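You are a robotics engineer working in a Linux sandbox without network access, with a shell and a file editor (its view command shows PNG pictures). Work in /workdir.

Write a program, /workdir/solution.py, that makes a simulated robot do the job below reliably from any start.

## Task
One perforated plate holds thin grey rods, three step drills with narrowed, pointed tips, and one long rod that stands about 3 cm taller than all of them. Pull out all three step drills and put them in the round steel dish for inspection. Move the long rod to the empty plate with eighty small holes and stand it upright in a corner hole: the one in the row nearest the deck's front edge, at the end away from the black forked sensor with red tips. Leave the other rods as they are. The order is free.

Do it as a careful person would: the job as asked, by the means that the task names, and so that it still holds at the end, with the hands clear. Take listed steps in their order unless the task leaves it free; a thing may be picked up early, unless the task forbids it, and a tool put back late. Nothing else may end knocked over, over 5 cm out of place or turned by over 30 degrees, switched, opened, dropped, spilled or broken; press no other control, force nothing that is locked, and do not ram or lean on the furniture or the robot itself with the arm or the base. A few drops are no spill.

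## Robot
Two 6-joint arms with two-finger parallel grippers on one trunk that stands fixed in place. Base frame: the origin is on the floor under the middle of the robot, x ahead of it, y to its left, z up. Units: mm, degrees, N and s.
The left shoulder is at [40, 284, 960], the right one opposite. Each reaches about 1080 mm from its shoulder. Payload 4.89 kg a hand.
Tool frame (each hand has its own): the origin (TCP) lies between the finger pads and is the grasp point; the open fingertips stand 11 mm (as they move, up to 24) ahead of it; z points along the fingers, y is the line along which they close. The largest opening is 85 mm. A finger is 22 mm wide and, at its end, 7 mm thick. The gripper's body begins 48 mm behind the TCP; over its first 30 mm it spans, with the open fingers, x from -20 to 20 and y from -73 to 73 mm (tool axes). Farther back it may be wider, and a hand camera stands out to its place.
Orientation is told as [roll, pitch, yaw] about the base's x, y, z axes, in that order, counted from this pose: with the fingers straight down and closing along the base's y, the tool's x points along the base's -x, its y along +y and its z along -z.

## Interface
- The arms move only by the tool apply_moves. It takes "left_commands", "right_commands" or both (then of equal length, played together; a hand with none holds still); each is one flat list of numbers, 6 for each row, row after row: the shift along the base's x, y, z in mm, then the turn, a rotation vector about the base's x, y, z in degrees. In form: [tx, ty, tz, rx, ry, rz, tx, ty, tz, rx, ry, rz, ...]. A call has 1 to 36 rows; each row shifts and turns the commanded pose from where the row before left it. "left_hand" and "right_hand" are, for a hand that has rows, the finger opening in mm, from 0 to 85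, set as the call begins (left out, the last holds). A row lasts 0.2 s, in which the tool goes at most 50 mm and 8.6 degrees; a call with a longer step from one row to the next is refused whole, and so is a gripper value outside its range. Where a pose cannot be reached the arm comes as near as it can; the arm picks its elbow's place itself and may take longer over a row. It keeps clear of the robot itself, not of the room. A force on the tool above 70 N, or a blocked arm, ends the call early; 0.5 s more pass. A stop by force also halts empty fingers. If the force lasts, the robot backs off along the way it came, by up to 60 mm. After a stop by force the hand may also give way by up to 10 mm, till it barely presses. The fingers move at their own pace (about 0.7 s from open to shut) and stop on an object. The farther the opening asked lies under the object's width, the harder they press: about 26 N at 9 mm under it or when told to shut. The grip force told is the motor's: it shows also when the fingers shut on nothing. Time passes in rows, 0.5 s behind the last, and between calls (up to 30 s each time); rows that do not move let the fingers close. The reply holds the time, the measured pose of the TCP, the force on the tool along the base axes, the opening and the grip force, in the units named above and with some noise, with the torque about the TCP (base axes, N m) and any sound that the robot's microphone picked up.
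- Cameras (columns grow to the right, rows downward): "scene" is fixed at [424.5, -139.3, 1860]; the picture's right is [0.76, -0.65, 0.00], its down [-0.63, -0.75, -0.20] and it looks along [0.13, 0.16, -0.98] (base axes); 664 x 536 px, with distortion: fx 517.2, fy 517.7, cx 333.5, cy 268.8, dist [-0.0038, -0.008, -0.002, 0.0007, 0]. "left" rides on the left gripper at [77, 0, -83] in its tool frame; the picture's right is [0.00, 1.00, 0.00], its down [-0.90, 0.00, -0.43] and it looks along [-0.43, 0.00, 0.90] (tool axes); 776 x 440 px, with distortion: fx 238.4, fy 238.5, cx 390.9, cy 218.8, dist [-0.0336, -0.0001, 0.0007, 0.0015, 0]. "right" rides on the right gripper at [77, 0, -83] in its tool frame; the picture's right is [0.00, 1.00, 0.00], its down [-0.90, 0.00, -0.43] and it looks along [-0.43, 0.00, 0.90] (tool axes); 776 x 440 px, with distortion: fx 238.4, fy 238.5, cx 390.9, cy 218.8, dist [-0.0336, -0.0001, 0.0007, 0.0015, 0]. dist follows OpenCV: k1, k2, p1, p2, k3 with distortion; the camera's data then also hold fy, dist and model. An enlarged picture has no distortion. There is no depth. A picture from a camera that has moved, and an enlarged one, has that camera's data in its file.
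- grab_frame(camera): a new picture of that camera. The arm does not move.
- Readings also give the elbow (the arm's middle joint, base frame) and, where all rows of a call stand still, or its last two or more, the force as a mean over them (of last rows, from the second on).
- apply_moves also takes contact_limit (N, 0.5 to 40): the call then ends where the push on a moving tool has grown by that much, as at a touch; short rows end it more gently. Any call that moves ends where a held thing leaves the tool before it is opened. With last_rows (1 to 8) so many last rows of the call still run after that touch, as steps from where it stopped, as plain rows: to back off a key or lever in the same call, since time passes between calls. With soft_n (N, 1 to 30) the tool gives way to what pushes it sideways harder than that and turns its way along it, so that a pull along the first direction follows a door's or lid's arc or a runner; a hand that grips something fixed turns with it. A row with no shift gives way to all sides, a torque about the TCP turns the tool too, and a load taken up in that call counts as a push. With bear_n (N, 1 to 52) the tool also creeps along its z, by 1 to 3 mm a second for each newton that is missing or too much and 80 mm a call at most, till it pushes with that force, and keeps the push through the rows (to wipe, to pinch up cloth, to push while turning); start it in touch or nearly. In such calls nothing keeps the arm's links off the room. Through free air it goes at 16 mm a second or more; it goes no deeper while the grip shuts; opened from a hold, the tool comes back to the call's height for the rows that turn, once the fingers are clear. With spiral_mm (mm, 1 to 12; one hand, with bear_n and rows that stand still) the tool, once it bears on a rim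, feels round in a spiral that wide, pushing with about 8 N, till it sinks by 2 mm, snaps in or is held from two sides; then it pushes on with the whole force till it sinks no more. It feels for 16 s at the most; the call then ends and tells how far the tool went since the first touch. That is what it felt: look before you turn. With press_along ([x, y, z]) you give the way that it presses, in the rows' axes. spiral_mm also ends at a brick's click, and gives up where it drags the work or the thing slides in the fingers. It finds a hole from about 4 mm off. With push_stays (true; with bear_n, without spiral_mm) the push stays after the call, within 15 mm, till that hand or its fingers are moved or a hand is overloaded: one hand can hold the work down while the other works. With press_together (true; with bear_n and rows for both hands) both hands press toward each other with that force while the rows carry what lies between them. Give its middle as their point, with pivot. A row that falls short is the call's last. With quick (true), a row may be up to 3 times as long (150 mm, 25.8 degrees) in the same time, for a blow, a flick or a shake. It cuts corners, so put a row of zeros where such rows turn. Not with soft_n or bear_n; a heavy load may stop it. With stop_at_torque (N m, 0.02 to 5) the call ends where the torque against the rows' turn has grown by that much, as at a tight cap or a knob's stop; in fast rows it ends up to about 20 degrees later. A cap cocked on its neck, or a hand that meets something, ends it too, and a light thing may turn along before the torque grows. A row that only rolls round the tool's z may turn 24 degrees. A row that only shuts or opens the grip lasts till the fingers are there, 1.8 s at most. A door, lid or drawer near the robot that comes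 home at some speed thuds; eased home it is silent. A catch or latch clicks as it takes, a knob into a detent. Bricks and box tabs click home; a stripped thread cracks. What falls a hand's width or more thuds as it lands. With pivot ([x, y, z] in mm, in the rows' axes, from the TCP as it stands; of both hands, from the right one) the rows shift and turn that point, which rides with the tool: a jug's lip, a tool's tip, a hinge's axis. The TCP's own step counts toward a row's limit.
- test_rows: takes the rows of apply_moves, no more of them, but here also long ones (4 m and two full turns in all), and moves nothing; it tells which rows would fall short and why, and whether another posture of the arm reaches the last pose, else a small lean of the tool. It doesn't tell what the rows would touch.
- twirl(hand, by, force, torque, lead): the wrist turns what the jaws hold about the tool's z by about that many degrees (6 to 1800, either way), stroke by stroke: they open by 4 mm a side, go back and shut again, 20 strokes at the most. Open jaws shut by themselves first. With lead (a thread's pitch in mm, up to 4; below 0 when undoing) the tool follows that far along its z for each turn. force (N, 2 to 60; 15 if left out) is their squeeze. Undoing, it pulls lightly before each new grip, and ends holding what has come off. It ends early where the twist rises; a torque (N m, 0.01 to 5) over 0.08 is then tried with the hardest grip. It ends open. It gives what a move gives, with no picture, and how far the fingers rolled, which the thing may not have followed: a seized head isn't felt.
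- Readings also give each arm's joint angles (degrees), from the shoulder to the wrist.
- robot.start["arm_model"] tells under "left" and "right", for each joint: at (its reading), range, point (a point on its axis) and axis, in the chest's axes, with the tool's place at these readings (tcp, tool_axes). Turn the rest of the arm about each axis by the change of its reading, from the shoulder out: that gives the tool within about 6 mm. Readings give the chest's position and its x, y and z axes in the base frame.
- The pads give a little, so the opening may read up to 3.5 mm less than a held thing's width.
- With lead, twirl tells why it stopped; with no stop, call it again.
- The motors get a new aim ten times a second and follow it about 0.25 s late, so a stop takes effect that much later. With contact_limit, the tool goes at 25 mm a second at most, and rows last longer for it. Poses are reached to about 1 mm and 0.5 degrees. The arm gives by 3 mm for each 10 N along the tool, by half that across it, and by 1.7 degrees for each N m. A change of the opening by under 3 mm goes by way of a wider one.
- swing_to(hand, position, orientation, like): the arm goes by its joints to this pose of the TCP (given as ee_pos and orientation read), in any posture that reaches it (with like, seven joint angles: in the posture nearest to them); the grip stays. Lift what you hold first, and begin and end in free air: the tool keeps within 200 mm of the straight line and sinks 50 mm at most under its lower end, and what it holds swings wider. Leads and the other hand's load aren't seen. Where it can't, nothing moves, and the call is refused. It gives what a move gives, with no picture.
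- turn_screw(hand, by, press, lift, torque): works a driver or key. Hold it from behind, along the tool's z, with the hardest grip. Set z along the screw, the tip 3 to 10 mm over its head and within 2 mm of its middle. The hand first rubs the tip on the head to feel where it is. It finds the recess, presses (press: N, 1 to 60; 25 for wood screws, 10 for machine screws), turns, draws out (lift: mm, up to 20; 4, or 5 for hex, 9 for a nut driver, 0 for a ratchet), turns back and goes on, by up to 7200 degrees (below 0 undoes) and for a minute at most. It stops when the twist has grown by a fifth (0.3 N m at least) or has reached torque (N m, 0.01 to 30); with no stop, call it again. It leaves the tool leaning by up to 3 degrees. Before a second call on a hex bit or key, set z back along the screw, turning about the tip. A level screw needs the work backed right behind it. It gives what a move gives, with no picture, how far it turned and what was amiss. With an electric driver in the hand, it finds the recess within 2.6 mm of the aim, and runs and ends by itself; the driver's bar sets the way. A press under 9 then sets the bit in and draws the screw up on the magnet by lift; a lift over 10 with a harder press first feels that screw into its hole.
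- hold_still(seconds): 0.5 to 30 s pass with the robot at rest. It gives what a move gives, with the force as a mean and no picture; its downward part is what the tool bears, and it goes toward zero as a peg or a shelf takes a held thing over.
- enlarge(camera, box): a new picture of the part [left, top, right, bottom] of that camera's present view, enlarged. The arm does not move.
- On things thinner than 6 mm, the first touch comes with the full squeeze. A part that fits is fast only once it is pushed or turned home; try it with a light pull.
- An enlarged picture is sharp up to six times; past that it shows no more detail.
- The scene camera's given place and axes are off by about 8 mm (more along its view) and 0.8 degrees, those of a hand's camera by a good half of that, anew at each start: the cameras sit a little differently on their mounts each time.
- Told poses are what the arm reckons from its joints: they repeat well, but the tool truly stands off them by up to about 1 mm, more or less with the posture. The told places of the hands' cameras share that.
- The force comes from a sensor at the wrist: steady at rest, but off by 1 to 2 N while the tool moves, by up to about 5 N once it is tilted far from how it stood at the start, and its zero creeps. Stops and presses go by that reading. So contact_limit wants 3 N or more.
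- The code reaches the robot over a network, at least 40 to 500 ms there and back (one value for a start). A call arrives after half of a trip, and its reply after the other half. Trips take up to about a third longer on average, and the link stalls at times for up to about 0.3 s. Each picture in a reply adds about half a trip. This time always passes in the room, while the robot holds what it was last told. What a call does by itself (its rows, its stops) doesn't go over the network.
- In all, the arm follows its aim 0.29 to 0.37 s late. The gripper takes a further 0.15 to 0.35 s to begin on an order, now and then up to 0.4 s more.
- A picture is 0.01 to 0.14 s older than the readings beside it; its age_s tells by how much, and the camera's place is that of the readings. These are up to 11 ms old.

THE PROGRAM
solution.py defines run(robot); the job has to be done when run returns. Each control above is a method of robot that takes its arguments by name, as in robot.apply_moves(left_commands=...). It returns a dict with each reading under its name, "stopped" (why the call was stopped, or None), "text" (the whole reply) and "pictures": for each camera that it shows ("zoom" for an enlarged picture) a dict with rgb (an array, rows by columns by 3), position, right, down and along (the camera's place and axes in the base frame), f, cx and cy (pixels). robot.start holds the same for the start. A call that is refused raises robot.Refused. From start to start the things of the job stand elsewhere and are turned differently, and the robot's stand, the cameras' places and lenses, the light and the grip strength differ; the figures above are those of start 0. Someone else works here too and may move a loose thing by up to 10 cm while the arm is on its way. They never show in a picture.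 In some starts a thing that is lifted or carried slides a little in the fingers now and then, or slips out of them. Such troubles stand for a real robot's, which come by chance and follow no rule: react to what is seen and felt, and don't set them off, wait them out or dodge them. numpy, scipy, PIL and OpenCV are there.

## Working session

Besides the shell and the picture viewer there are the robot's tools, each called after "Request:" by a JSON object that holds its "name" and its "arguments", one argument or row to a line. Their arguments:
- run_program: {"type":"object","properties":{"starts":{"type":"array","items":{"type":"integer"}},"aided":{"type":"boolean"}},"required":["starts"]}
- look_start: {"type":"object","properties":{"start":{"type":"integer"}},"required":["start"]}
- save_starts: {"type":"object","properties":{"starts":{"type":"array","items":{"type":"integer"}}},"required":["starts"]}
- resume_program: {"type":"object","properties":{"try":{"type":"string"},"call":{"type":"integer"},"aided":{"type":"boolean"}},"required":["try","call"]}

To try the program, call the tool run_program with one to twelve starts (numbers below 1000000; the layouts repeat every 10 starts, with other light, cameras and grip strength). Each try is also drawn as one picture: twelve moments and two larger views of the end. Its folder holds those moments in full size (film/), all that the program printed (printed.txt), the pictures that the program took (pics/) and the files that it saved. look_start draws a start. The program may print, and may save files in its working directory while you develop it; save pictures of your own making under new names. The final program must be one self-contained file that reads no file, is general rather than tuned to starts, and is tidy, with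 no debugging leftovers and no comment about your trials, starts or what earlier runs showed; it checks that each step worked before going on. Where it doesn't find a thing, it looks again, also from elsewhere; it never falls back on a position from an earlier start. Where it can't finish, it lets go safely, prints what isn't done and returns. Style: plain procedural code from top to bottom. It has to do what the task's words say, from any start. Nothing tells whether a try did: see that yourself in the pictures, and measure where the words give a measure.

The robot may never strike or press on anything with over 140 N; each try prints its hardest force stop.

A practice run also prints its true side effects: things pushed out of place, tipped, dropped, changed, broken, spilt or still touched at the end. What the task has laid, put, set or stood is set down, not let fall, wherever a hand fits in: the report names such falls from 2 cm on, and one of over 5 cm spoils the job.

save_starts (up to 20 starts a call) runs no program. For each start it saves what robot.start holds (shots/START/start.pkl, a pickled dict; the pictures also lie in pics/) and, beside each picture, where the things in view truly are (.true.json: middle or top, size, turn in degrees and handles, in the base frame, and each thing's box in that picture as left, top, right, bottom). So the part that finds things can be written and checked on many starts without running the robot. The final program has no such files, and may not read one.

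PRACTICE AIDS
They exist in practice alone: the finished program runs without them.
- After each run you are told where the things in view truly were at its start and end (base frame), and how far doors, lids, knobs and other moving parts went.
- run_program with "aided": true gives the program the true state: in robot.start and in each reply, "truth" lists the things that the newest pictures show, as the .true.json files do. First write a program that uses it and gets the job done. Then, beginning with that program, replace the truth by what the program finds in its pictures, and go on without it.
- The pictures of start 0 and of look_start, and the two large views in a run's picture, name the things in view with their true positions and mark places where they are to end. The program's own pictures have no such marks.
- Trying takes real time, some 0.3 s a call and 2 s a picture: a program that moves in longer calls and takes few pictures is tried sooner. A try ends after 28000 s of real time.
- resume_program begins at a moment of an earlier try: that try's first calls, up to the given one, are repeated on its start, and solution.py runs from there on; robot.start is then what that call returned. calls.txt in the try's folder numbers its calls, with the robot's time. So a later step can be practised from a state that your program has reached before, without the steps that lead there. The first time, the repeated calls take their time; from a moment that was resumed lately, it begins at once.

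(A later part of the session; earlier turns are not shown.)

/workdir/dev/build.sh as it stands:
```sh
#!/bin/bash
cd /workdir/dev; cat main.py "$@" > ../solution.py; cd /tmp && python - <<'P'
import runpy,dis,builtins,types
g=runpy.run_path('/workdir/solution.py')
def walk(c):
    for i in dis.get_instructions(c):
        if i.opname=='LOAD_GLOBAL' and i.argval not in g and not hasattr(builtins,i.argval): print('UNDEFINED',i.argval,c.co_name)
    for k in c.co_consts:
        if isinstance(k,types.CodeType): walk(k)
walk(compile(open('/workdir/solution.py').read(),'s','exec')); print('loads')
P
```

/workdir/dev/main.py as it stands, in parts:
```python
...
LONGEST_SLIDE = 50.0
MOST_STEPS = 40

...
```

Request:
{"name": "run_program", "arguments": {
  "starts": [113,118,119,116],
  "aided": true
}}

```text
start 113: the program ran to its end; ended at 679 s after 345 calls; force stops 0; side effects: none; picture: runs/012_start113/film.png
truly, at the start (base frame, mm): step drill middle [958.0, -79.0, 906.0], turned 10.0 degrees; weighing dish middle [384.0, 21.0, 820.0], turned 70.0 degrees; step drill middle [959.0, -10.0, 906.0], turned -90.0 degrees; step drill middle [958.0, -27.0, 906.0], turned -40.0 degrees; long carbide rod middle [958.0, -44.0, 924.0], turned -90.0 degrees; plate D row 1 hole 10 top [614.0, -72.0, 865.0], turned -89.0 degrees; green start button middle [536.0, -385.0, 850.0], slid to -0.0 (shut 0.0, open 4.0); black stop button middle [536.0, -435.0, 850.0], slid to -0.0 (shut 0.0, open 4.0); eighty-hole perforated plate middle [674.0, 6.0, 876.0], turned -89.0 degrees; blue count clear button middle [536.0, -485.0, 850.0], slid to -0.0 (shut 0.0, open 4.0); console emergency stop middle [519.0, -600.0, 935.0], slid to 0.0 (shut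 0.0, open 8.0); thin carbide rod middle [838.0, 78.0, 907.0], turned -90.0 degrees; cell light switch middle [531.0, -556.0, 852.0], turned to 90.0 degrees (shut 0.0, open 90.0); thin carbide rod middle [838.0, 61.0, 907.0], turned -53.0 degrees; thin carbide rod middle [838.0, 44.0, 907.0], turned -16.0 degrees; thin carbide rod middle [856.0, 78.0, 907.0], turned -90.0 degrees
truly, at the end (base frame, mm): step drill middle [382.0, 26.0, 820.0], turned -83.0 degrees; weighing dish middle [384.0, 17.0, 820.0], turned 73.0 degrees; step drill middle [383.0, 16.0, 816.0], turned -89.0 degrees; step drill middle [384.0, 7.0, 822.0], turned -87.0 degrees; long carbide rod middle [615.0, -72.0, 924.0], turned -69.0 degrees; plate D row 1 hole 10 top [615.0, -72.0, 865.0], turned -89.0 degrees; console emergency stop middle [519.0, -600.0, 935.0], slid to 0.0 (shut 0.0, open 8.0); eighty-hole perforated plate middle [674.0, 6.0, 876.0], turned -89.0 degrees; cell light switch middle [531.0, -556.0, 852.0], turned to 90.0 degrees (shut 0.0, open 90.0); blue count clear button middle [536.0, -485.0, 850.0], slid to -0.0 (shut 0.0, open 4.0); main switch middle [531.0, -631.0, 852.0], turned to 90.0 degrees (shut 0.0, open 90.0); black stop button middle [536.0, -435.0, 850.0], slid to -0.0 (shut 0.0, open 4.0); green start button middle [536.0, -385.0, 850.0], slid to -0.0 (shut 0.0, open 4.0); jaws drawer middle [452.0, 235.0, 687.0], slid to 0.0 (shut 0.0, open 420.0); thin carbide rod middle [837.0, 9.0, 907.0], turned 58.0 degrees; thin carbide rod middle [838.0, 27.0, 907.0], turned 21.0 degrees
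truly, parts that move: green start button slides from 0 (shut) to 4 (open) mm: -0 at the start, -0 to -0 on the way, -0 at the end; black stop button slides from 0 (shut) to 4 (open) mm: -0 at the start, -0 to -0 on the way, -0 at the end; blue count clear button slides from 0 (shut) to 4 (open) mm: -0 at the start, -0 to -0 on the way, -0 at the end; console emergency stop slides from 0 (shut) to 8 (open) mm: 0 at the start, 0 to 0 on the way, 0 at the end; cell light switch turns from 0 (shut) to 90 (open) degrees: 90 at the start, 90 to 90 on the way, 90 at the end; main switch turns from 0 (shut) to 90 (open) degrees: 90 at the start, 90 to 90 on the way, 90 at the end; jaws drawer slides from 0 (shut) to 420 (open) mm: 0 at the start, 0 to 0 on the way, 0 at the end; collets drawer slides from 0 (shut) to 420 (open) mm: 0 at the start, 0 to 0 on the way, 0 at the end
put_in_dish: the step drill slipped out of the fingers
put_in_dish: the step drill slipped out of the fingers
pick: the fingers did not shut on the step drill
put_in_dish: the step drill slipped out of the fingers
put_in_dish: the step drill slipped out of the fingers
Done: the three step drills lie in the dish and the long rod stands in its hole.

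start 118: the program ran to its end; ended at 622 s after 254 calls; force stops 0; side effects: none; picture: runs/012_start118/film.png
truly, at the start (base frame, mm): step drill middle [958.0, -128.0, 906.0], turned 10.0 degrees; weighing dish middle [357.0, -157.0, 820.0], turned -70.0 degrees; step drill middle [959.0, -60.0, 906.0], turned -90.0 degrees; step drill middle [958.0, -77.0, 906.0], turned -40.0 degrees; long carbide rod middle [958.0, -94.0, 924.0], turned -90.0 degrees; plate D row 1 hole 10 top [614.0, -122.0, 865.0], turned -89.0 degrees; green start button middle [536.0, -435.0, 850.0], slid to -0.0 (shut 0.0, open 4.0); black stop button middle [536.0, -485.0, 850.0], slid to -0.0 (shut 0.0, open 4.0); eighty-hole perforated plate middle [674.0, -44.0, 876.0], turned -89.0 degrees; blue count clear button middle [536.0, -535.0, 850.0], slid to -0.0 (shut 0.0, open 4.0); console emergency stop middle [519.0, -650.0, 935.0], slid to 0.0 (shut 0.0, open 8.0); cell light switch middle [532.0, -606.0, 852.0], turned to 90.0 degrees (shut 0.0, open 90.0); thin carbide rod middle [838.0, 28.0, 907.0], turned -90.0 degrees; thin carbide rod middle [838.0, 11.0, 907.0], turned -53.0 degrees; thin carbide rod middle [838.0, -6.0, 907.0], turned -16.0 degrees; thin carbide rod middle [856.0, 28.0, 907.0], turned -90.0 degrees
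truly, at the end (base frame, mm): step drill middle [356.0, -151.0, 822.0], turned -87.0 degrees; weighing dish middle [358.0, -160.0, 820.0], turned -69.0 degrees; step drill middle [357.0, -160.0, 816.0], turned 91.0 degrees; step drill middle [359.0, -169.0, 822.0], turned -93.0 degrees; long carbide rod middle [614.0, -122.0, 924.0], turned -77.0 degrees; plate D row 1 hole 10 top [614.0, -122.0, 865.0], turned -89.0 degrees; console emergency stop middle [519.0, -650.0, 935.0], slid to 0.0 (shut 0.0, open 8.0); eighty-hole perforated plate middle [674.0, -44.0, 876.0], turned -89.0 degrees; cell light switch middle [532.0, -606.0, 852.0], turned to 90.0 degrees (shut 0.0, open 90.0); main switch middle [532.0, -681.0, 852.0], turned to 90.0 degrees (shut 0.0, open 90.0); blue count clear button middle [536.0, -535.0, 850.0], slid to -0.0 (shut 0.0, open 4.0); green start button middle [536.0, -435.0, 850.0], slid to -0.0 (shut 0.0, open 4.0); black stop button middle [536.0, -485.0, 850.0], slid to -0.0 (shut 0.0, open 4.0)
truly, parts that move: green start button slides from 0 (shut) to 4 (open) mm: -0 at the start, -0 to -0 on the way, -0 at the end; black stop button slides from 0 (shut) to 4 (open) mm: -0 at the start, -0 to -0 on the way, -0 at the end; blue count clear button slides from 0 (shut) to 4 (open) mm: -0 at the start, -0 to -0 on the way, -0 at the end; console emergency stop slides from 0 (shut) to 8 (open) mm: 0 at the start, 0 to 0 on the way, 0 at the end; cell light switch turns from 0 (shut) to 90 (open) degrees: 90 at the start, 90 to 90 on the way, 90 at the end; main switch turns from 0 (shut) to 90 (open) degrees: 90 at the start, 90 to 90 on the way, 90 at the end; jaws drawer slides from 0 (shut) to 420 (open) mm: 0 at the start, 0 to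 0 on the way, 0 at the end; narrow cupboard door turns from 0 (shut) to 100 (open) degrees: 0 at the start, 0 to 0 on the way, 0 at the end
put_in_dish: the step drill slipped out of the fingers
put_in_dish: the step drill slipped out of the fingers
pick: the fingers did not shut on the step drill
Done: the three step drills lie in the dish and the long rod stands in its hole.

start 119: the program ran to its end; ended at 460 s after 209 calls; force stops 0; side effects: none; picture: runs/012_start119/film.png
truly, at the start (base frame, mm): step drill middle [958.0, -29.0, 906.0], turned 10.0 degrees; weighing dish middle [332.0, 2.0, 820.0], turned -34.0 degrees; step drill middle [959.0, 40.0, 906.0], turned -90.0 degrees; step drill middle [958.0, 23.0, 906.0], turned -40.0 degrees; long carbide rod middle [958.0, 6.0, 924.0], turned -90.0 degrees; plate D row 1 hole 10 top [614.0, -22.0, 865.0], turned -89.0 degrees; green start button middle [536.0, -335.0, 850.0], slid to -0.0 (shut 0.0, open 4.0); black stop button middle [536.0, -385.0, 850.0], slid to -0.0 (shut 0.0, open 4.0); eighty-hole perforated plate middle [674.0, 56.0, 876.0], turned -89.0 degrees; blue count clear button middle [536.0, -435.0, 850.0], slid to -0.0 (shut 0.0, open 4.0); console emergency stop middle [519.0, -550.0, 935.0], slid to 0.0 (shut 0.0, open 8.0); cell light switch middle [531.0, -506.0, 852.0], turned to 90.0 degrees (shut 0.0, open 90.0); thin carbide rod middle [838.0, 128.0, 907.0], turned -90.0 degrees; thin carbide rod middle [838.0, 111.0, 907.0], turned -53.0 degrees; thin carbide rod middle [838.0, 94.0, 907.0], turned -16.0 degrees; thin carbide rod middle [838.0, 77.0, 907.0], turned 21.0 degrees
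truly, at the end (base frame, mm): step drill middle [332.0, 7.0, 822.0], turned -88.0 degrees; weighing dish middle [333.0, -3.0, 820.0], turned -32.0 degrees; step drill middle [333.0, -3.0, 816.0], turned 94.0 degrees; step drill middle [330.0, -13.0, 819.0], turned 91.0 degrees; long carbide rod middle [614.0, -23.0, 924.0], turned -77.0 degrees; plate D row 1 hole 10 top [614.0, -22.0, 865.0], turned -89.0 degrees; console emergency stop middle [519.0, -550.0, 935.0], slid to 0.0 (shut 0.0, open 8.0); eighty-hole perforated plate middle [674.0, 56.0, 876.0], turned -89.0 degrees; cell light switch middle [531.0, -506.0, 852.0], turned to 90.0 degrees (shut 0.0, open 90.0); blue count clear button middle [536.0, -435.0, 850.0], slid to -0.0 (shut 0.0, open 4.0); main switch middle [531.0, -581.0, 852.0], turned to 90.0 degrees (shut 0.0, open 90.0); black stop button middle [536.0, -385.0, 850.0], slid to -0.0 (shut 0.0, open 4.0); green start button middle [536.0, -335.0, 850.0], slid to -0.0 (shut 0.0, open 4.0)
truly, parts that move: green start button slides from 0 (shut) to 4 (open) mm: -0 at the start, -0 to -0 on the way, -0 at the end; black stop button slides from 0 (shut) to 4 (open) mm: -0 at the start, -0 to -0 on the way, -0 at the end; blue count clear button slides from 0 (shut) to 4 (open) mm: -0 at the start, -0 to -0 on the way, -0 at the end; console emergency stop slides from 0 (shut) to 8 (open) mm: 0 at the start, 0 to 0 on the way, 0 at the end; cell light switch turns from 0 (shut) to 90 (open) degrees: 90 at the start, 90 to 90 on the way, 90 at the end; main switch turns from 0 (shut) to 90 (open) degrees: 90 at the start, 90 to 90 on the way, 90 at the end; jaws drawer slides from 0 (shut) to 420 (open) mm: 0 at the start, 0 to 0 on the way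, 0 at the end; collets drawer slides from 0 (shut) to 420 (open) mm: 0 at the start, 0 to 0 on the way, 0 at the end
put_in_dish: the step drill slipped out of the fingers
pick: the fingers did not shut on the step drill
Done: the three step drills lie in the dish and the long rod stands in its hole.

start 116: the program ran to its end; ended at 292 s after 129 calls; force stops 0; side effects: none; picture: runs/012_start116/film.png
truly, at the start (base frame, mm): step drill middle [958.0, -29.0, 906.0], turned 10.0 degrees; weighing dish middle [348.0, 370.0, 820.0], turned -174.0 degrees; step drill middle [959.0, 40.0, 906.0], turned -90.0 degrees; step drill middle [958.0, 23.0, 906.0], turned -40.0 degrees; long carbide rod middle [958.0, 6.0, 924.0], turned -90.0 degrees; plate D row 1 hole 10 top [614.0, -22.0, 865.0], turned -89.0 degrees; green start button middle [536.0, -335.0, 850.0], slid to -0.0 (shut 0.0, open 4.0); black stop button middle [536.0, -385.0, 850.0], slid to -0.0 (shut 0.0, open 4.0); blue count clear button middle [536.0, -435.0, 850.0], slid to -0.0 (shut 0.0, open 4.0); eighty-hole perforated plate middle [674.0, 56.0, 876.0], turned -89.0 degrees; console emergency stop middle [519.0, -550.0, 935.0], slid to 0.0 (shut 0.0, open 8.0); cell light switch middle [531.0, -506.0, 852.0], turned to 90.0 degrees (shut 0.0, open 90.0); thin carbide rod middle [836.0, -26.0, 907.0], turned -117.0 degrees; thin carbide rod middle [836.0, -9.0, 907.0], turned -154.0 degrees; thin carbide rod middle [836.0, 8.0, 907.0], turned 169.0 degrees; thin carbide rod middle [837.0, 25.0, 907.0], turned 132.0 degrees
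truly, at the end (base frame, mm): step drill middle [348.0, 362.0, 822.0], turned 75.0 degrees; weighing dish middle [350.0, 371.0, 820.0], turned -173.0 degrees; step drill middle [349.0, 370.0, 815.0], turned 176.0 degrees; step drill middle [355.0, 379.0, 820.0], turned 11.0 degrees; long carbide rod middle [613.0, -22.0, 924.0], turned -80.0 degrees; plate D row 1 hole 10 top [613.0, -22.0, 865.0], turned -90.0 degrees; console emergency stop middle [519.0, -550.0, 935.0], slid to 0.0 (shut 0.0, open 8.0); cell light switch middle [531.0, -506.0, 852.0], turned to 90.0 degrees (shut 0.0, open 90.0); blue count clear button middle [536.0, -435.0, 850.0], slid to -0.0 (shut 0.0, open 4.0); black stop button middle [536.0, -385.0, 850.0], slid to -0.0 (shut 0.0, open 4.0); main switch middle [531.0, -581.0, 852.0], turned to 90.0 degrees (shut 0.0, open 90.0); green start button middle [536.0, -335.0, 850.0], slid to -0.0 (shut 0.0, open 4.0); jaws drawer middle [452.0, 285.0, 687.0], slid to 0.0 (shut 0.0, open 420.0)
truly, parts that move: green start button slides from 0 (shut) to 4 (open) mm: -0 at the start, -0 to -0 on the way, -0 at the end; black stop button slides from 0 (shut) to 4 (open) mm: -0 at the start, -0 to -0 on the way, -0 at the end; blue count clear button slides from 0 (shut) to 4 (open) mm: -0 at the start, -0 to -0 on the way, -0 at the end; console emergency stop slides from 0 (shut) to 8 (open) mm: 0 at the start, 0 to 0 on the way, 0 at the end; cell light switch turns from 0 (shut) to 90 (open) degrees: 90 at the start, 90 to 90 on the way, 90 at the end; main switch turns from 0 (shut) to 90 (open) degrees: 90 at the start, 90 to 90 on the way, 90 at the end; jaws drawer slides from 0 (shut) to 420 (open) mm: 0 at the start, 0 to 0 on the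 way, 0 at the end; collets drawer slides from 0 (shut) to 420 (open) mm: 0 at the start, 0 to 0 on the way, 0 at the end
Done: the three step drills lie in the dish and the long rod stands in its hole.
```

```bash
cd /workdir/dev; for s in 113 118 119; do echo == $s; grep -E "PRINT|FOUND  |PLAN|MEASURED|g0.0|left_hand': 0.0" ../runs/012_start$s/log.txt | grep -vE "\-0. -10.\]" | sed -E "s/array|step |long |put_in_dish: the|out of the fingers|PRINT |drill//g; s/[',()]//g; s/\{left_hand: 0.0\}//; s/ +/ /g; s/PLAN.*24.0/PLAN/" | cut -c1-100; done
```

```text
== 113
PLAN [-7.5 0. 20.6] 70
 l 69.2 4 [954.4 6.6 920.9 -77.9 70.2] gap 10.9 [-8.3 0. 21. ] tilt 1
 slipped 
FOUND [455.3 194.7 846. ] [-0.9 -0.2 10. ] [455.0 194.0 841.0] 0 -85.0
PLAN [-7.5 -0.7 15.8] 70
 l 158.5 4 [451.9 206.2 853.1 -74.8 70. ] gap 10.9 [-7.1 0.2 16. ] tilt 0
 slipped 
FOUND [375.8 156.1 805. ] [ 7.7 6.4 -0. ] [376.0 154.0 806.0] 90 -51.0
PLAN [-0. 0. 19.5] 90
 l 245.0 4 [ 376.3 156. 824.9 -140.3 -0.1] gap 0.0 [36.2 35.2 18.8] tilt 90
pick: the fingers did not shut on the 
FOUND [326.8 162.7 805.4] [ 7.2 6.9 -0. ] [326.0 160.0 806.0] 90 -47.0
PLAN [ 0. 0. 19.5] 90
 l 327.4 4 [ 326.4 162.2 825. -136.7 -0.1] gap 10.9 [ 1.9 0.2 20. ] tilt 90
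 slipped 
FOUND [391.5 156.5 805.5] [4.9 8.7 0.1] [392.0 154.0 806.0] 90 -30.0
PLAN [ 0. 0. 19.6] 91
 l 414.6 4 [ 391.4 156.6 824.7 -119.6 -0. ] gap 10.9 [ 1.6 -0.5 19.7] tilt 90
MEASURED [ 2.1 0. 18.8] slant 89.7 tilt 88.9 true [ 1.6 -0.3 19.6] tilt 89
PLAN [-7.5 0. 20.6] 70
 l 457.3 4 [952.9 -11.8 920.6 -71.9 70.3] gap 10.9 [-8.3 -0.1 20. ] tilt 0
 slipped 
FOUND [441.4 179.6 805.3] [7.6 6.5 0. ] [441.0 177.0 806.0] 90 -50.0
PLAN [ 0. 0. 19.5] 90
 l 545.6 4 [ 442.1 179.3 824.8 -139.6 -0.1] gap 10.9 [ 2.5 0.3 19.8] tilt 90
MEASURED [ 3.5 0. 18.1] slant 90.0 tilt 90.0 true [ 2.2 -0.3 19.6] tilt 90
PLAN [-7.3 0. 12.6] 65
 l 584.7 4 [952.8 -36.6 935.5 -60. 64.7] gap 10.9 [-6.4 0.5 13.4] tilt 0
MEASURED [-7.7 0. 12.5] slant 65.0 tilt 0.4 true [-9.2 0.3 13.9] tilt 1
PLAN [-7.3 0. 17.1] 65
 l 646.2 4 [952.2 -66.5 920.5 -69.2 65.1] gap 10.9 [-7.5 -0. 18.3] tilt 0
MEASURED [-10.5 0. 18.1] slant 65.0 tilt 90.0 true [-10.7 0.2 18.8] tilt 90
Done: the three s lie in the dish and the rod stands in its hole.
== 118
PLAN [-7.5 0. 20.6] 70
 l 87.5 4 [955.8 -43.2 920.9 -77.7 70.2] gap 10.8 [-8.2 0.4 21.1] tilt 0
 slipped 
FOUND [387.2 57. 805.4] [-3.1 9.5 -0. ] [386.0 58.0 806.0] 90 19.0
PLAN [ 0. 0. 19.5] 90
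 l 198.5 4 [ 386.7 57.4 825.1 -252. 0.1] gap 10.8 thud [ 0.8 -0.4 20.1] tilt 90
MEASURED [ 1.4 0. 19.5] slant 90.1 tilt 90.1 true [ 0.4 -0.3 19.8] tilt 90
PLAN [-7.5 0. 20.6] 70
 l 251.0 4 [954.1 -60.9 920.3 -71.8 70.1] gap 10.8 thud [-7.7 0.4 20.7] tilt 0
 slipped 
FOUND [391.8 58.8 805.7] [-7. 7.1 0. ] [390.0 60.0 806.0] 90 -135.0
PLAN [ 0. 0. 19.5] 90
 l 362.2 4 [ 391.4 58.6 825. -225.4 -0.1] gap 0.0 thud [ 12.6 -101.9 19. ] tilt 90
pick: the fingers did not shut on the 
FOUND [310.8 -5.8 805.9] [ 0.8 10. -0.1] [310.0 -4.0 806.0] 90 -4.0
PLAN [-0. -0. 19.6] 89
 l 467.5 4 [310.3 -6.3 824.8 -95.2 0.1] gap 10.8 thud [-2.3 0.5 19.8] tilt 90
MEASURED [-0.7 0. 19.5] slant 89.4 tilt 89.9 true [-2.7 -0. 19.6] tilt 89
PLAN [-7.3 0. 12.6] 65
 l 517.4 4 [954.5 -87.8 936.7 -60. 65.2] gap 10.8 thud [-8.5 0.1 11.8] tilt 0
MEASURED [-11.2 0. 12.5] slant 65.0 tilt 0.5 true [-9.8 0.3 12. ] tilt 1
PLAN [-6.9 0. 18.2] 60
 l 580.1 4 [ 952. -117.4 921.6 -62.8 60.2] gap 10.8 thud [-7.5 -0.4 18.3] tilt 0
MEASURED [-7.7 0. 18.8] slant 60.0 tilt 84.7 true [-7.7 0.4 18.6] tilt 85
Done: the three s lie in the dish and the rod stands in its hole.
== 119
PLAN [-7.5 0. 18.5] 70
 l 76.0 4 [956.9 55.7 921.7 -83.7 70.2] gap 10.8 [-9.4 -0.4 20.2] tilt 0
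 slipped 
FOUND [356.3 147.2 805.9] [7.3 6.9 0. ] [354.0 146.0 806.0] 90 -48.0
PLAN [ 0. -0. 19.5] 90
 l 174.8 4 [ 356.2 147.2 825.6 -136.3 0.1] gap 0.0 [ 19.9 -101.6 19.6] tilt 90
pick: the fingers did not shut on the 
FOUND [412.3 62.4 806.1] [-0.6 10. -0. ] [412.0 60.0 806.0] 90 3.0
PLAN [ 0. 0. 19.5] 90
 l 266.6 4 [ 413.5 62.4 825.7 -266.5 -0. ] gap 10.8 [-1.4 0.3 20.7] tilt 90
MEASURED [-0.7 0. 18.8] slant 90.0 tilt 89.9 true [-2.3 -0.6 19.6] tilt 90
PLAN [-7.5 0. 18.5] 70
 l 314.0 4 [957.6 38.5 919.6 -84.2 70.1] gap 10.8 [-7.5 0.2 19.3] tilt 1
MEASURED [-23.1 0. 23.7] slant 66.0 tilt 86.0 true [-23. -0.1 24.9] tilt 86
PLAN [-7.3 0. 12.6] 65
 l 364.5 4 [953.7 13.1 936. -60.1 65.1] gap 10.8 [-7.4 -0.2 12.6] tilt 0
MEASURED [-5.6 0. 12.5] slant 65.0 tilt 0.2 true [-6.3 -0.1 13.4] tilt 0
PLAN [-6.9 0. 18.2] 60
 l 422.7 4 [952. -16.1 922.5 -63. 60.4] gap 10.8 [-7.8 0.1 19.7] tilt 0
MEASURED [-6.3 0. 18.8] slant 61.0 tilt 86.2 true [-6.8 -0.9 20.5] tilt 85
Done: the three s lie in the dish and the rod stands in its hole.
```

```bash
cd /workdir/dev; sed -i 's/^MOST_STEPS = 40/MOST_STEPS = 60/' main.py; awk 'length>110{print FNR": "length}' main.py; sed -n '/^def missing/,$p' main.py
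```

```text
def missing(job):
    return Counter(job.to_do) - Counter(piece.kind for piece in job.pieces)


def take_stock(job, standing):
    """Tick off the long rod if it stands in its hole; other missing pieces are to be picked again."""
    for piece in standing:
        if piece.kind not in missing(job):
            continue
        job.once_standing.append(piece)
        if piece.kind == ROD and np.linalg.norm(piece.hole - goal_hole(job)) < 5:
            job.to_do.remove(ROD)
            job.staying.append(piece)
        else:
            job.pieces.append(piece)


def find_dish(job):
    """Look for the dish where it last was; tells whether the left camera saw it still there."""
    for camera, within in (("left", 140), ("right", 140), ("scene", 480)):
        dish = spot_dish([look(job, camera)], job.dish, within)
        if dish is not None:
            moved, job.dish = np.linalg.norm(dish - job.dish), dish
            return camera == "left" and moved < 10
    raise Trouble("the dish was not found")


def check_dish(job):
    """Look into the dish from above, and tick off a drill if it holds one more than before."""
    for _ in range(3):
        travel(job, view_stance(job, job.dish, -180, 15, 250), gap=OPEN)
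        if find_dish(job):
            break
    cover = dish_cover(look(job, "left", job.dish, 70), job.dish)
    if DRILL in missing(job) and cover > job.cover + 0.04:
        job.to_do.remove(DRILL)
    job.cover = cover


def search(job):
    """Look for pieces that are not accounted for: in the holes, in the dish, then all round."""
    job.searches += 1
    standing = read_full_plate(job)
    job.pieces = []
    take_stock(job, standing)
    if missing(job):
        take_stock(job, read_empty_plate(job))
    if missing(job):
        check_dish(job)
    if not missing(job):
        return
    views = []
    for station in job.wide + job.far + job.near[::-1]:
        visit(job, station)
        picture = look(job, "left")
        views.append((picture, changes(job, station, picture)))
    while missing(job):
        piece = fit_fallen(job, views, missing(job))
        if piece is None:
            raise Trouble("a lost piece was not found")
        job.pieces.append(piece)
        views = [(picture, signs * (1 - hidden_by(picture, [outline_of(piece)]))) for picture, signs in views]


# ---------------------------------------------------------------- handling

def back_off(job):
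    """Lift the left hand clear of the work, as far as its reach allows."""
    here = stance_of(job)
    heights = np.arange(0, job.empty[2] + 160 - here[2], 10)
    rise(job, max([0] + [height for height in heights if in_reach(job, shifted(here, [3, 0, height]))]))


def grips(piece):
    """Ways to take a piece. Deep grips near its middle that suit its later use have most merit,
    and a fallen piece goes before standing ones."""
    if abs(piece.axis[2]) > 0.97:
        turns, tilts, alongs = [(yaw, 0) for yaw in range(-180, 1, 3)], range(50, 71, 5), (8, 12)
    else:
        turns = product(heading_of(piece.axis) + np.arange(-360, 181, 180), (0, -15, 15, -30, 30))
        tilts, alongs = range(-45, 56, 5), (0, -10, 10, -20, 20, -30, 30)
    # The bite is how far the fingertips reach past the piece's axis.
    bites = (18 if piece.kind == ROD else 14, 11.5, 9.5, 7, 4.5)
    for (yaw, skew), tilt, along, bite in product(turns, tilts, alongs, bites):
        axis = piece.axis @ tool_axes(yaw, tilt)
        sense = -np.sign(axis[0])
        if abs(axis[0]) > 0.55:
            line = UP * (FINGERTIP - (bite - PAD_HALF_WIDTH * abs(axis[2])) / abs(axis[0]))
            line = line + np.linspace(-PAD_HALF_WIDTH, PAD_HALF_WIDTH, 23)[:, None] * axis / axis[0]
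            pinch = line[line[:, 2] < FINGERTIP].mean(0)
            held = SimpleNamespace(kind=piece.kind, middle=pinch + along * sense * axis, axis=sense * axis)
            stance = stance_with(pinch, piece.middle - along * sense * piece.axis, yaw + skew, tilt)
            merit = 20 * (piece.hole is None) + 3 * np.sqrt(bite) - 0.1 * abs(along) - 0.1 * abs(skew)
            merit -= 0.03 * abs(yaw + 60) if tilt > 45 else 0.005 * abs(yaw + 180)
            merit -= 0.03 * abs(slant_of(held) - (65 if piece.kind == ROD else 90))
            merit -= 5 * (piece.kind == ROD and (slant_of(held) > 76 or along < -10))
            gap = AJAR + abs(skew) / 2
            yield SimpleNamespace(piece=piece, stance=stance, gap=gap, held=held, merit=merit)


def plan_grip(job):
    """The best of all grips that leave room for the hand, with open and with shut fingers; or None."""
    blocks = {id(piece): obstacles(job, but=piece) for piece in job.pieces}
    shut_fingers = np.concatenate(gripper_parts(2 * RADIUS)[:4])
    spares = ([8, 0, 125, 0, 0], [0, 0, 0, 8, 0], [0, 0, 0, -8, -5])
    candidates = [grip for piece in job.pieces for grip in grips(piece)]
    best, best_merit = None, -np.inf
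    for grip in sorted(candidates, key=lambda grip: -grip.merit):
        if grip.merit + 4.5 < best_merit:
            break
        stance, others = grip.stance, blocks[id(grip.piece)]
        room = 2.5 + clearance(job, stance, shut_fingers, others)
        if room > 1.5 and in_reach(job, shifted(stance, [1, 0, 120])):
            room = min(room, clearance(job, stance, np.concatenate(gripper_parts(grip.gap)), others))
            strained = not all(in_reach(job, stance + spare) for spare in spares)
            failures = sum(np.linalg.norm(stance[:3] - place) < 7 for place in job.failed_grips)
            merit = grip.merit + min(room, 4) + 0.05 * room - 2 * strained - 3 * failures
            if room > 1.5 and merit > best_merit:
                best, best_merit = grip, merit
    return best


def pick(job):
    """Take up the piece that is easiest to get at."""
    grip = plan_grip(job)
    if grip is None:
        job.staying += job.pieces
        job.pieces = []
        raise Trouble("the fingers cannot get at what is left")
    piece, stance, gap = grip.piece, grip.stance, grip.gap
    travel(job, shifted(stance, 110 * UP), gap=gap)
    job.pieces = [other for other in job.pieces if other is not piece]
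    job.searches = 0
    job.failed_grips.append(stance[:3])
    if move(job, [stance if piece.hole is not None else shifted(stance, -4 * UP)], step=4, touch=5):
        if stance_of(job)[2] > stance[2] + 4:
            raise Trouble(f"the hand met something on its way to the {piece.kind}")
        rise(job, 1)
    if not 5.5 < set_fingers(job, SHUT) < 13:
        set_fingers(job, gap)
        raise Trouble(f"the fingers did not shut on the {piece.kind}")
    job.held = grip.held
    if move(job, [shifted(stance_of(job), 35 * UP)], step=5, touch=15):
        release(job)
        raise Trouble(f"the {piece.kind} is stuck")
    rise(job, 70)
    job.failed_grips.pop()


def release(job):
    job.held = None
    set_fingers(job, 20)
    rise(job, 100)


def measure_held(job):
    """See from the side how the piece sits in the fingers."""
    here = stance_of(job)
    aside = tool_axes(*here[3:]) @ np.cross(job.held.axis, [0, 1, 0])
    pictures = []
    for stance in (shifted(here, 25 * aside), here):
        move(job, [stance])
        pictures.append(in_tool_frame(look(job, "right", here[:3], 140), *pose_of(job.now)))
    job.held = fit_held(*pictures, job.held)


def level_stance(job, place):
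    """The stance that has the held piece about level, its middle over a place, its lowest point as high."""
    tilt = np.clip(slant_of(job.held) - 90, -25, 25)
    round_dish = [job.dish + [x, y, 20] for x, y in product((-30, 30), (-120, 0, 120))]
    yaw = max((-180, -25, -40, -55),
              key=lambda yaw: sum(in_reach(job, np.r_[spot, yaw, tilt]) for spot in round_dish))
    dip = abs(tool_axes(yaw, tilt)[2] @ job.held.axis) * LENGTH[job.held.kind] / 2 + RADIUS
    return stance_with(job.held.middle, place + dip * UP, yaw, tilt)


def seat_stance(job):
    """A clear stance that has the held rod at the bottom of the goal hole, or None."""
    points, blocks = np.concatenate(gripper_parts(AJAR)), obstacles(job)
    for yaw in (-35, -50, -65, -90, -135, -180):
        seat = stance_with(foot_of(job.held), goal_hole(job) - HOLE_DEPTH * UP, yaw, slant_of(job.held))
        if clearance(job, seat, points, blocks) > 8:
            return seat
    return None


def put_in_dish(job):
    """Carry the held drill over the bare deck, turn it level by the dish and lower it until it touches."""
    here = stance_of(job)
    far_out = (here[:3] - job.empty[:3]) @ job.deck_axes[:, 0]
    lane = [here[:3]] + [on_deck(job, x, y, 0) for x, y in LANE if x < far_out + 60]
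    side = 1 if lane[-1][1] > job.dish[1] else -1
    beside = level_stance(job, job.dish + [0, 130 * side, DISH_HEIGHT + 45])
    spots = lane[1:-1] + list(np.linspace(lane[-1], beside[:3], 4))
    route = [np.r_[spot[:2], max(here[2] - 30 * i, beside[2]), here[3:]] for i, spot in enumerate(spots)]
    travel(job, beside, [route[:count] for count in range(len(route), 0, -1)])
    measure_held(job)
    for _ in range(4):
        over_dish = level_stance(job, job.dish + (DISH_HEIGHT + 16) * UP)
        if abs(over_dish[3] - stance_of(job)[3]) > 5:
            travel(job, shifted(over_dish, 20 * UP))
        move(job, [over_dish], step=25)
        if find_dish(job):
            break
    else:
        raise Trouble("the dish does not show from above")
    # Each drill comes down a little to its own side; one that meets the rim is tried further along.
    berth = (-5, 5, 0)[job.to_do.count(DRILL) - 1]
    for along in (0, 6, -6, 12, -12):
        floor = level_stance(job, job.dish + turn(over_dish[3]) @ [along, berth, 0])
        move(job, [shifted(floor, (DISH_HEIGHT + 14) * UP)])
        move(job, [floor], step=2.5, touch=4)
        if stance_of(job)[2] < floor[2] + DISH_HEIGHT - 7:
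            break
        rise(job, 14)
    else:
        raise Trouble("the step drill did not go into the dish")
    release(job)
    check_dish(job)


def stand_rod(job):
    """Feel the held rod into its hole, down to the bottom; if the grip does not allow it, lay it aside."""
    seat = seat_stance(job)
    if seat is not None:
        travel(job, shifted(seat, (HOLE_DEPTH + LONGEST_SLIDE + 20) * UP))
        measure_held(job)
        seat = seat_stance(job)
    if seat is None:
        lay_aside(job)
        return
    move(job, [shifted(seat, (HOLE_DEPTH + 40) * UP)], step=15)
    move(job, [shifted(seat, -2 * UP)], step=3, touch=4)
    if abs(stance_of(job)[2] - seat[2] - HOLE_DEPTH) < 20:
        play(job, "left", np.zeros((5, 6)), bear_n=6, spiral_mm=5, press_along=[0, 0, -1])
    if stance_of(job)[2] > seat[2] + 8:
        raise Trouble("the long rod did not go into its hole")
    release(job)
    back_off(job)
    take_stock(job, read_empty_plate(job))


def lay_aside(job):
    """Lay the held piece on the bare deck."""
    spot = on_deck(job, -40, 290, DECK_LEVEL)
    travel(job, level_stance(job, spot + 70 * UP))
    move(job, [level_stance(job, spot)], step=3, touch=4)
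    release(job)


def attempt(job, step, *arguments):
    """Run a step; tells whether it went as meant, and prints why if not."""
    try:
        step(job, *arguments)
    except (Trouble, job.robot.Refused) as trouble:
        print(f"{step.__name__}: {trouble}")
        return False
    return True


def run(robot):
    job = SimpleNamespace(robot=robot, now=dict(robot.start), to_do=[ROD] + [DRILL] * DRILL_COUNT, held=None,
                          pieces=[], staying=[], once_standing=[], failed_grips=[], cover=0.03, searches=0)
    if any(attempt(job, survey, *lookouts) for lookouts in LOOKOUTS):
        troubles = 0
        for _ in range(MOST_STEPS):
            if job.held and troubles > 3:
                step = lay_aside
            elif job.held:
                step = stand_rod if job.held.kind == ROD else put_in_dish
            elif missing(job) and job.searches < 2:
                step = search
            elif job.pieces:
                step = pick
            else:
                break
            troubles = 0 if attempt(job, step) else troubles + 1
            if troubles or not job.held:
                attempt(job, back_off)
            if troubles > 6:
                break
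        if job.held:
            attempt(job, lay_aside)
            attempt(job, back_off)
    for kind in job.to_do:
        print(f"Not done: one {kind} is not in", "its hole." if kind == ROD else "the dish.")
    if not job.to_do:
        print("Done: the three step drills lie in the dish and the long rod stands in its hole.")
```

```bash
cd /workdir/dev; ./build.sh; cmp main.py ../solution.py && cp main.py v_final1.py
```

```text
loads
```

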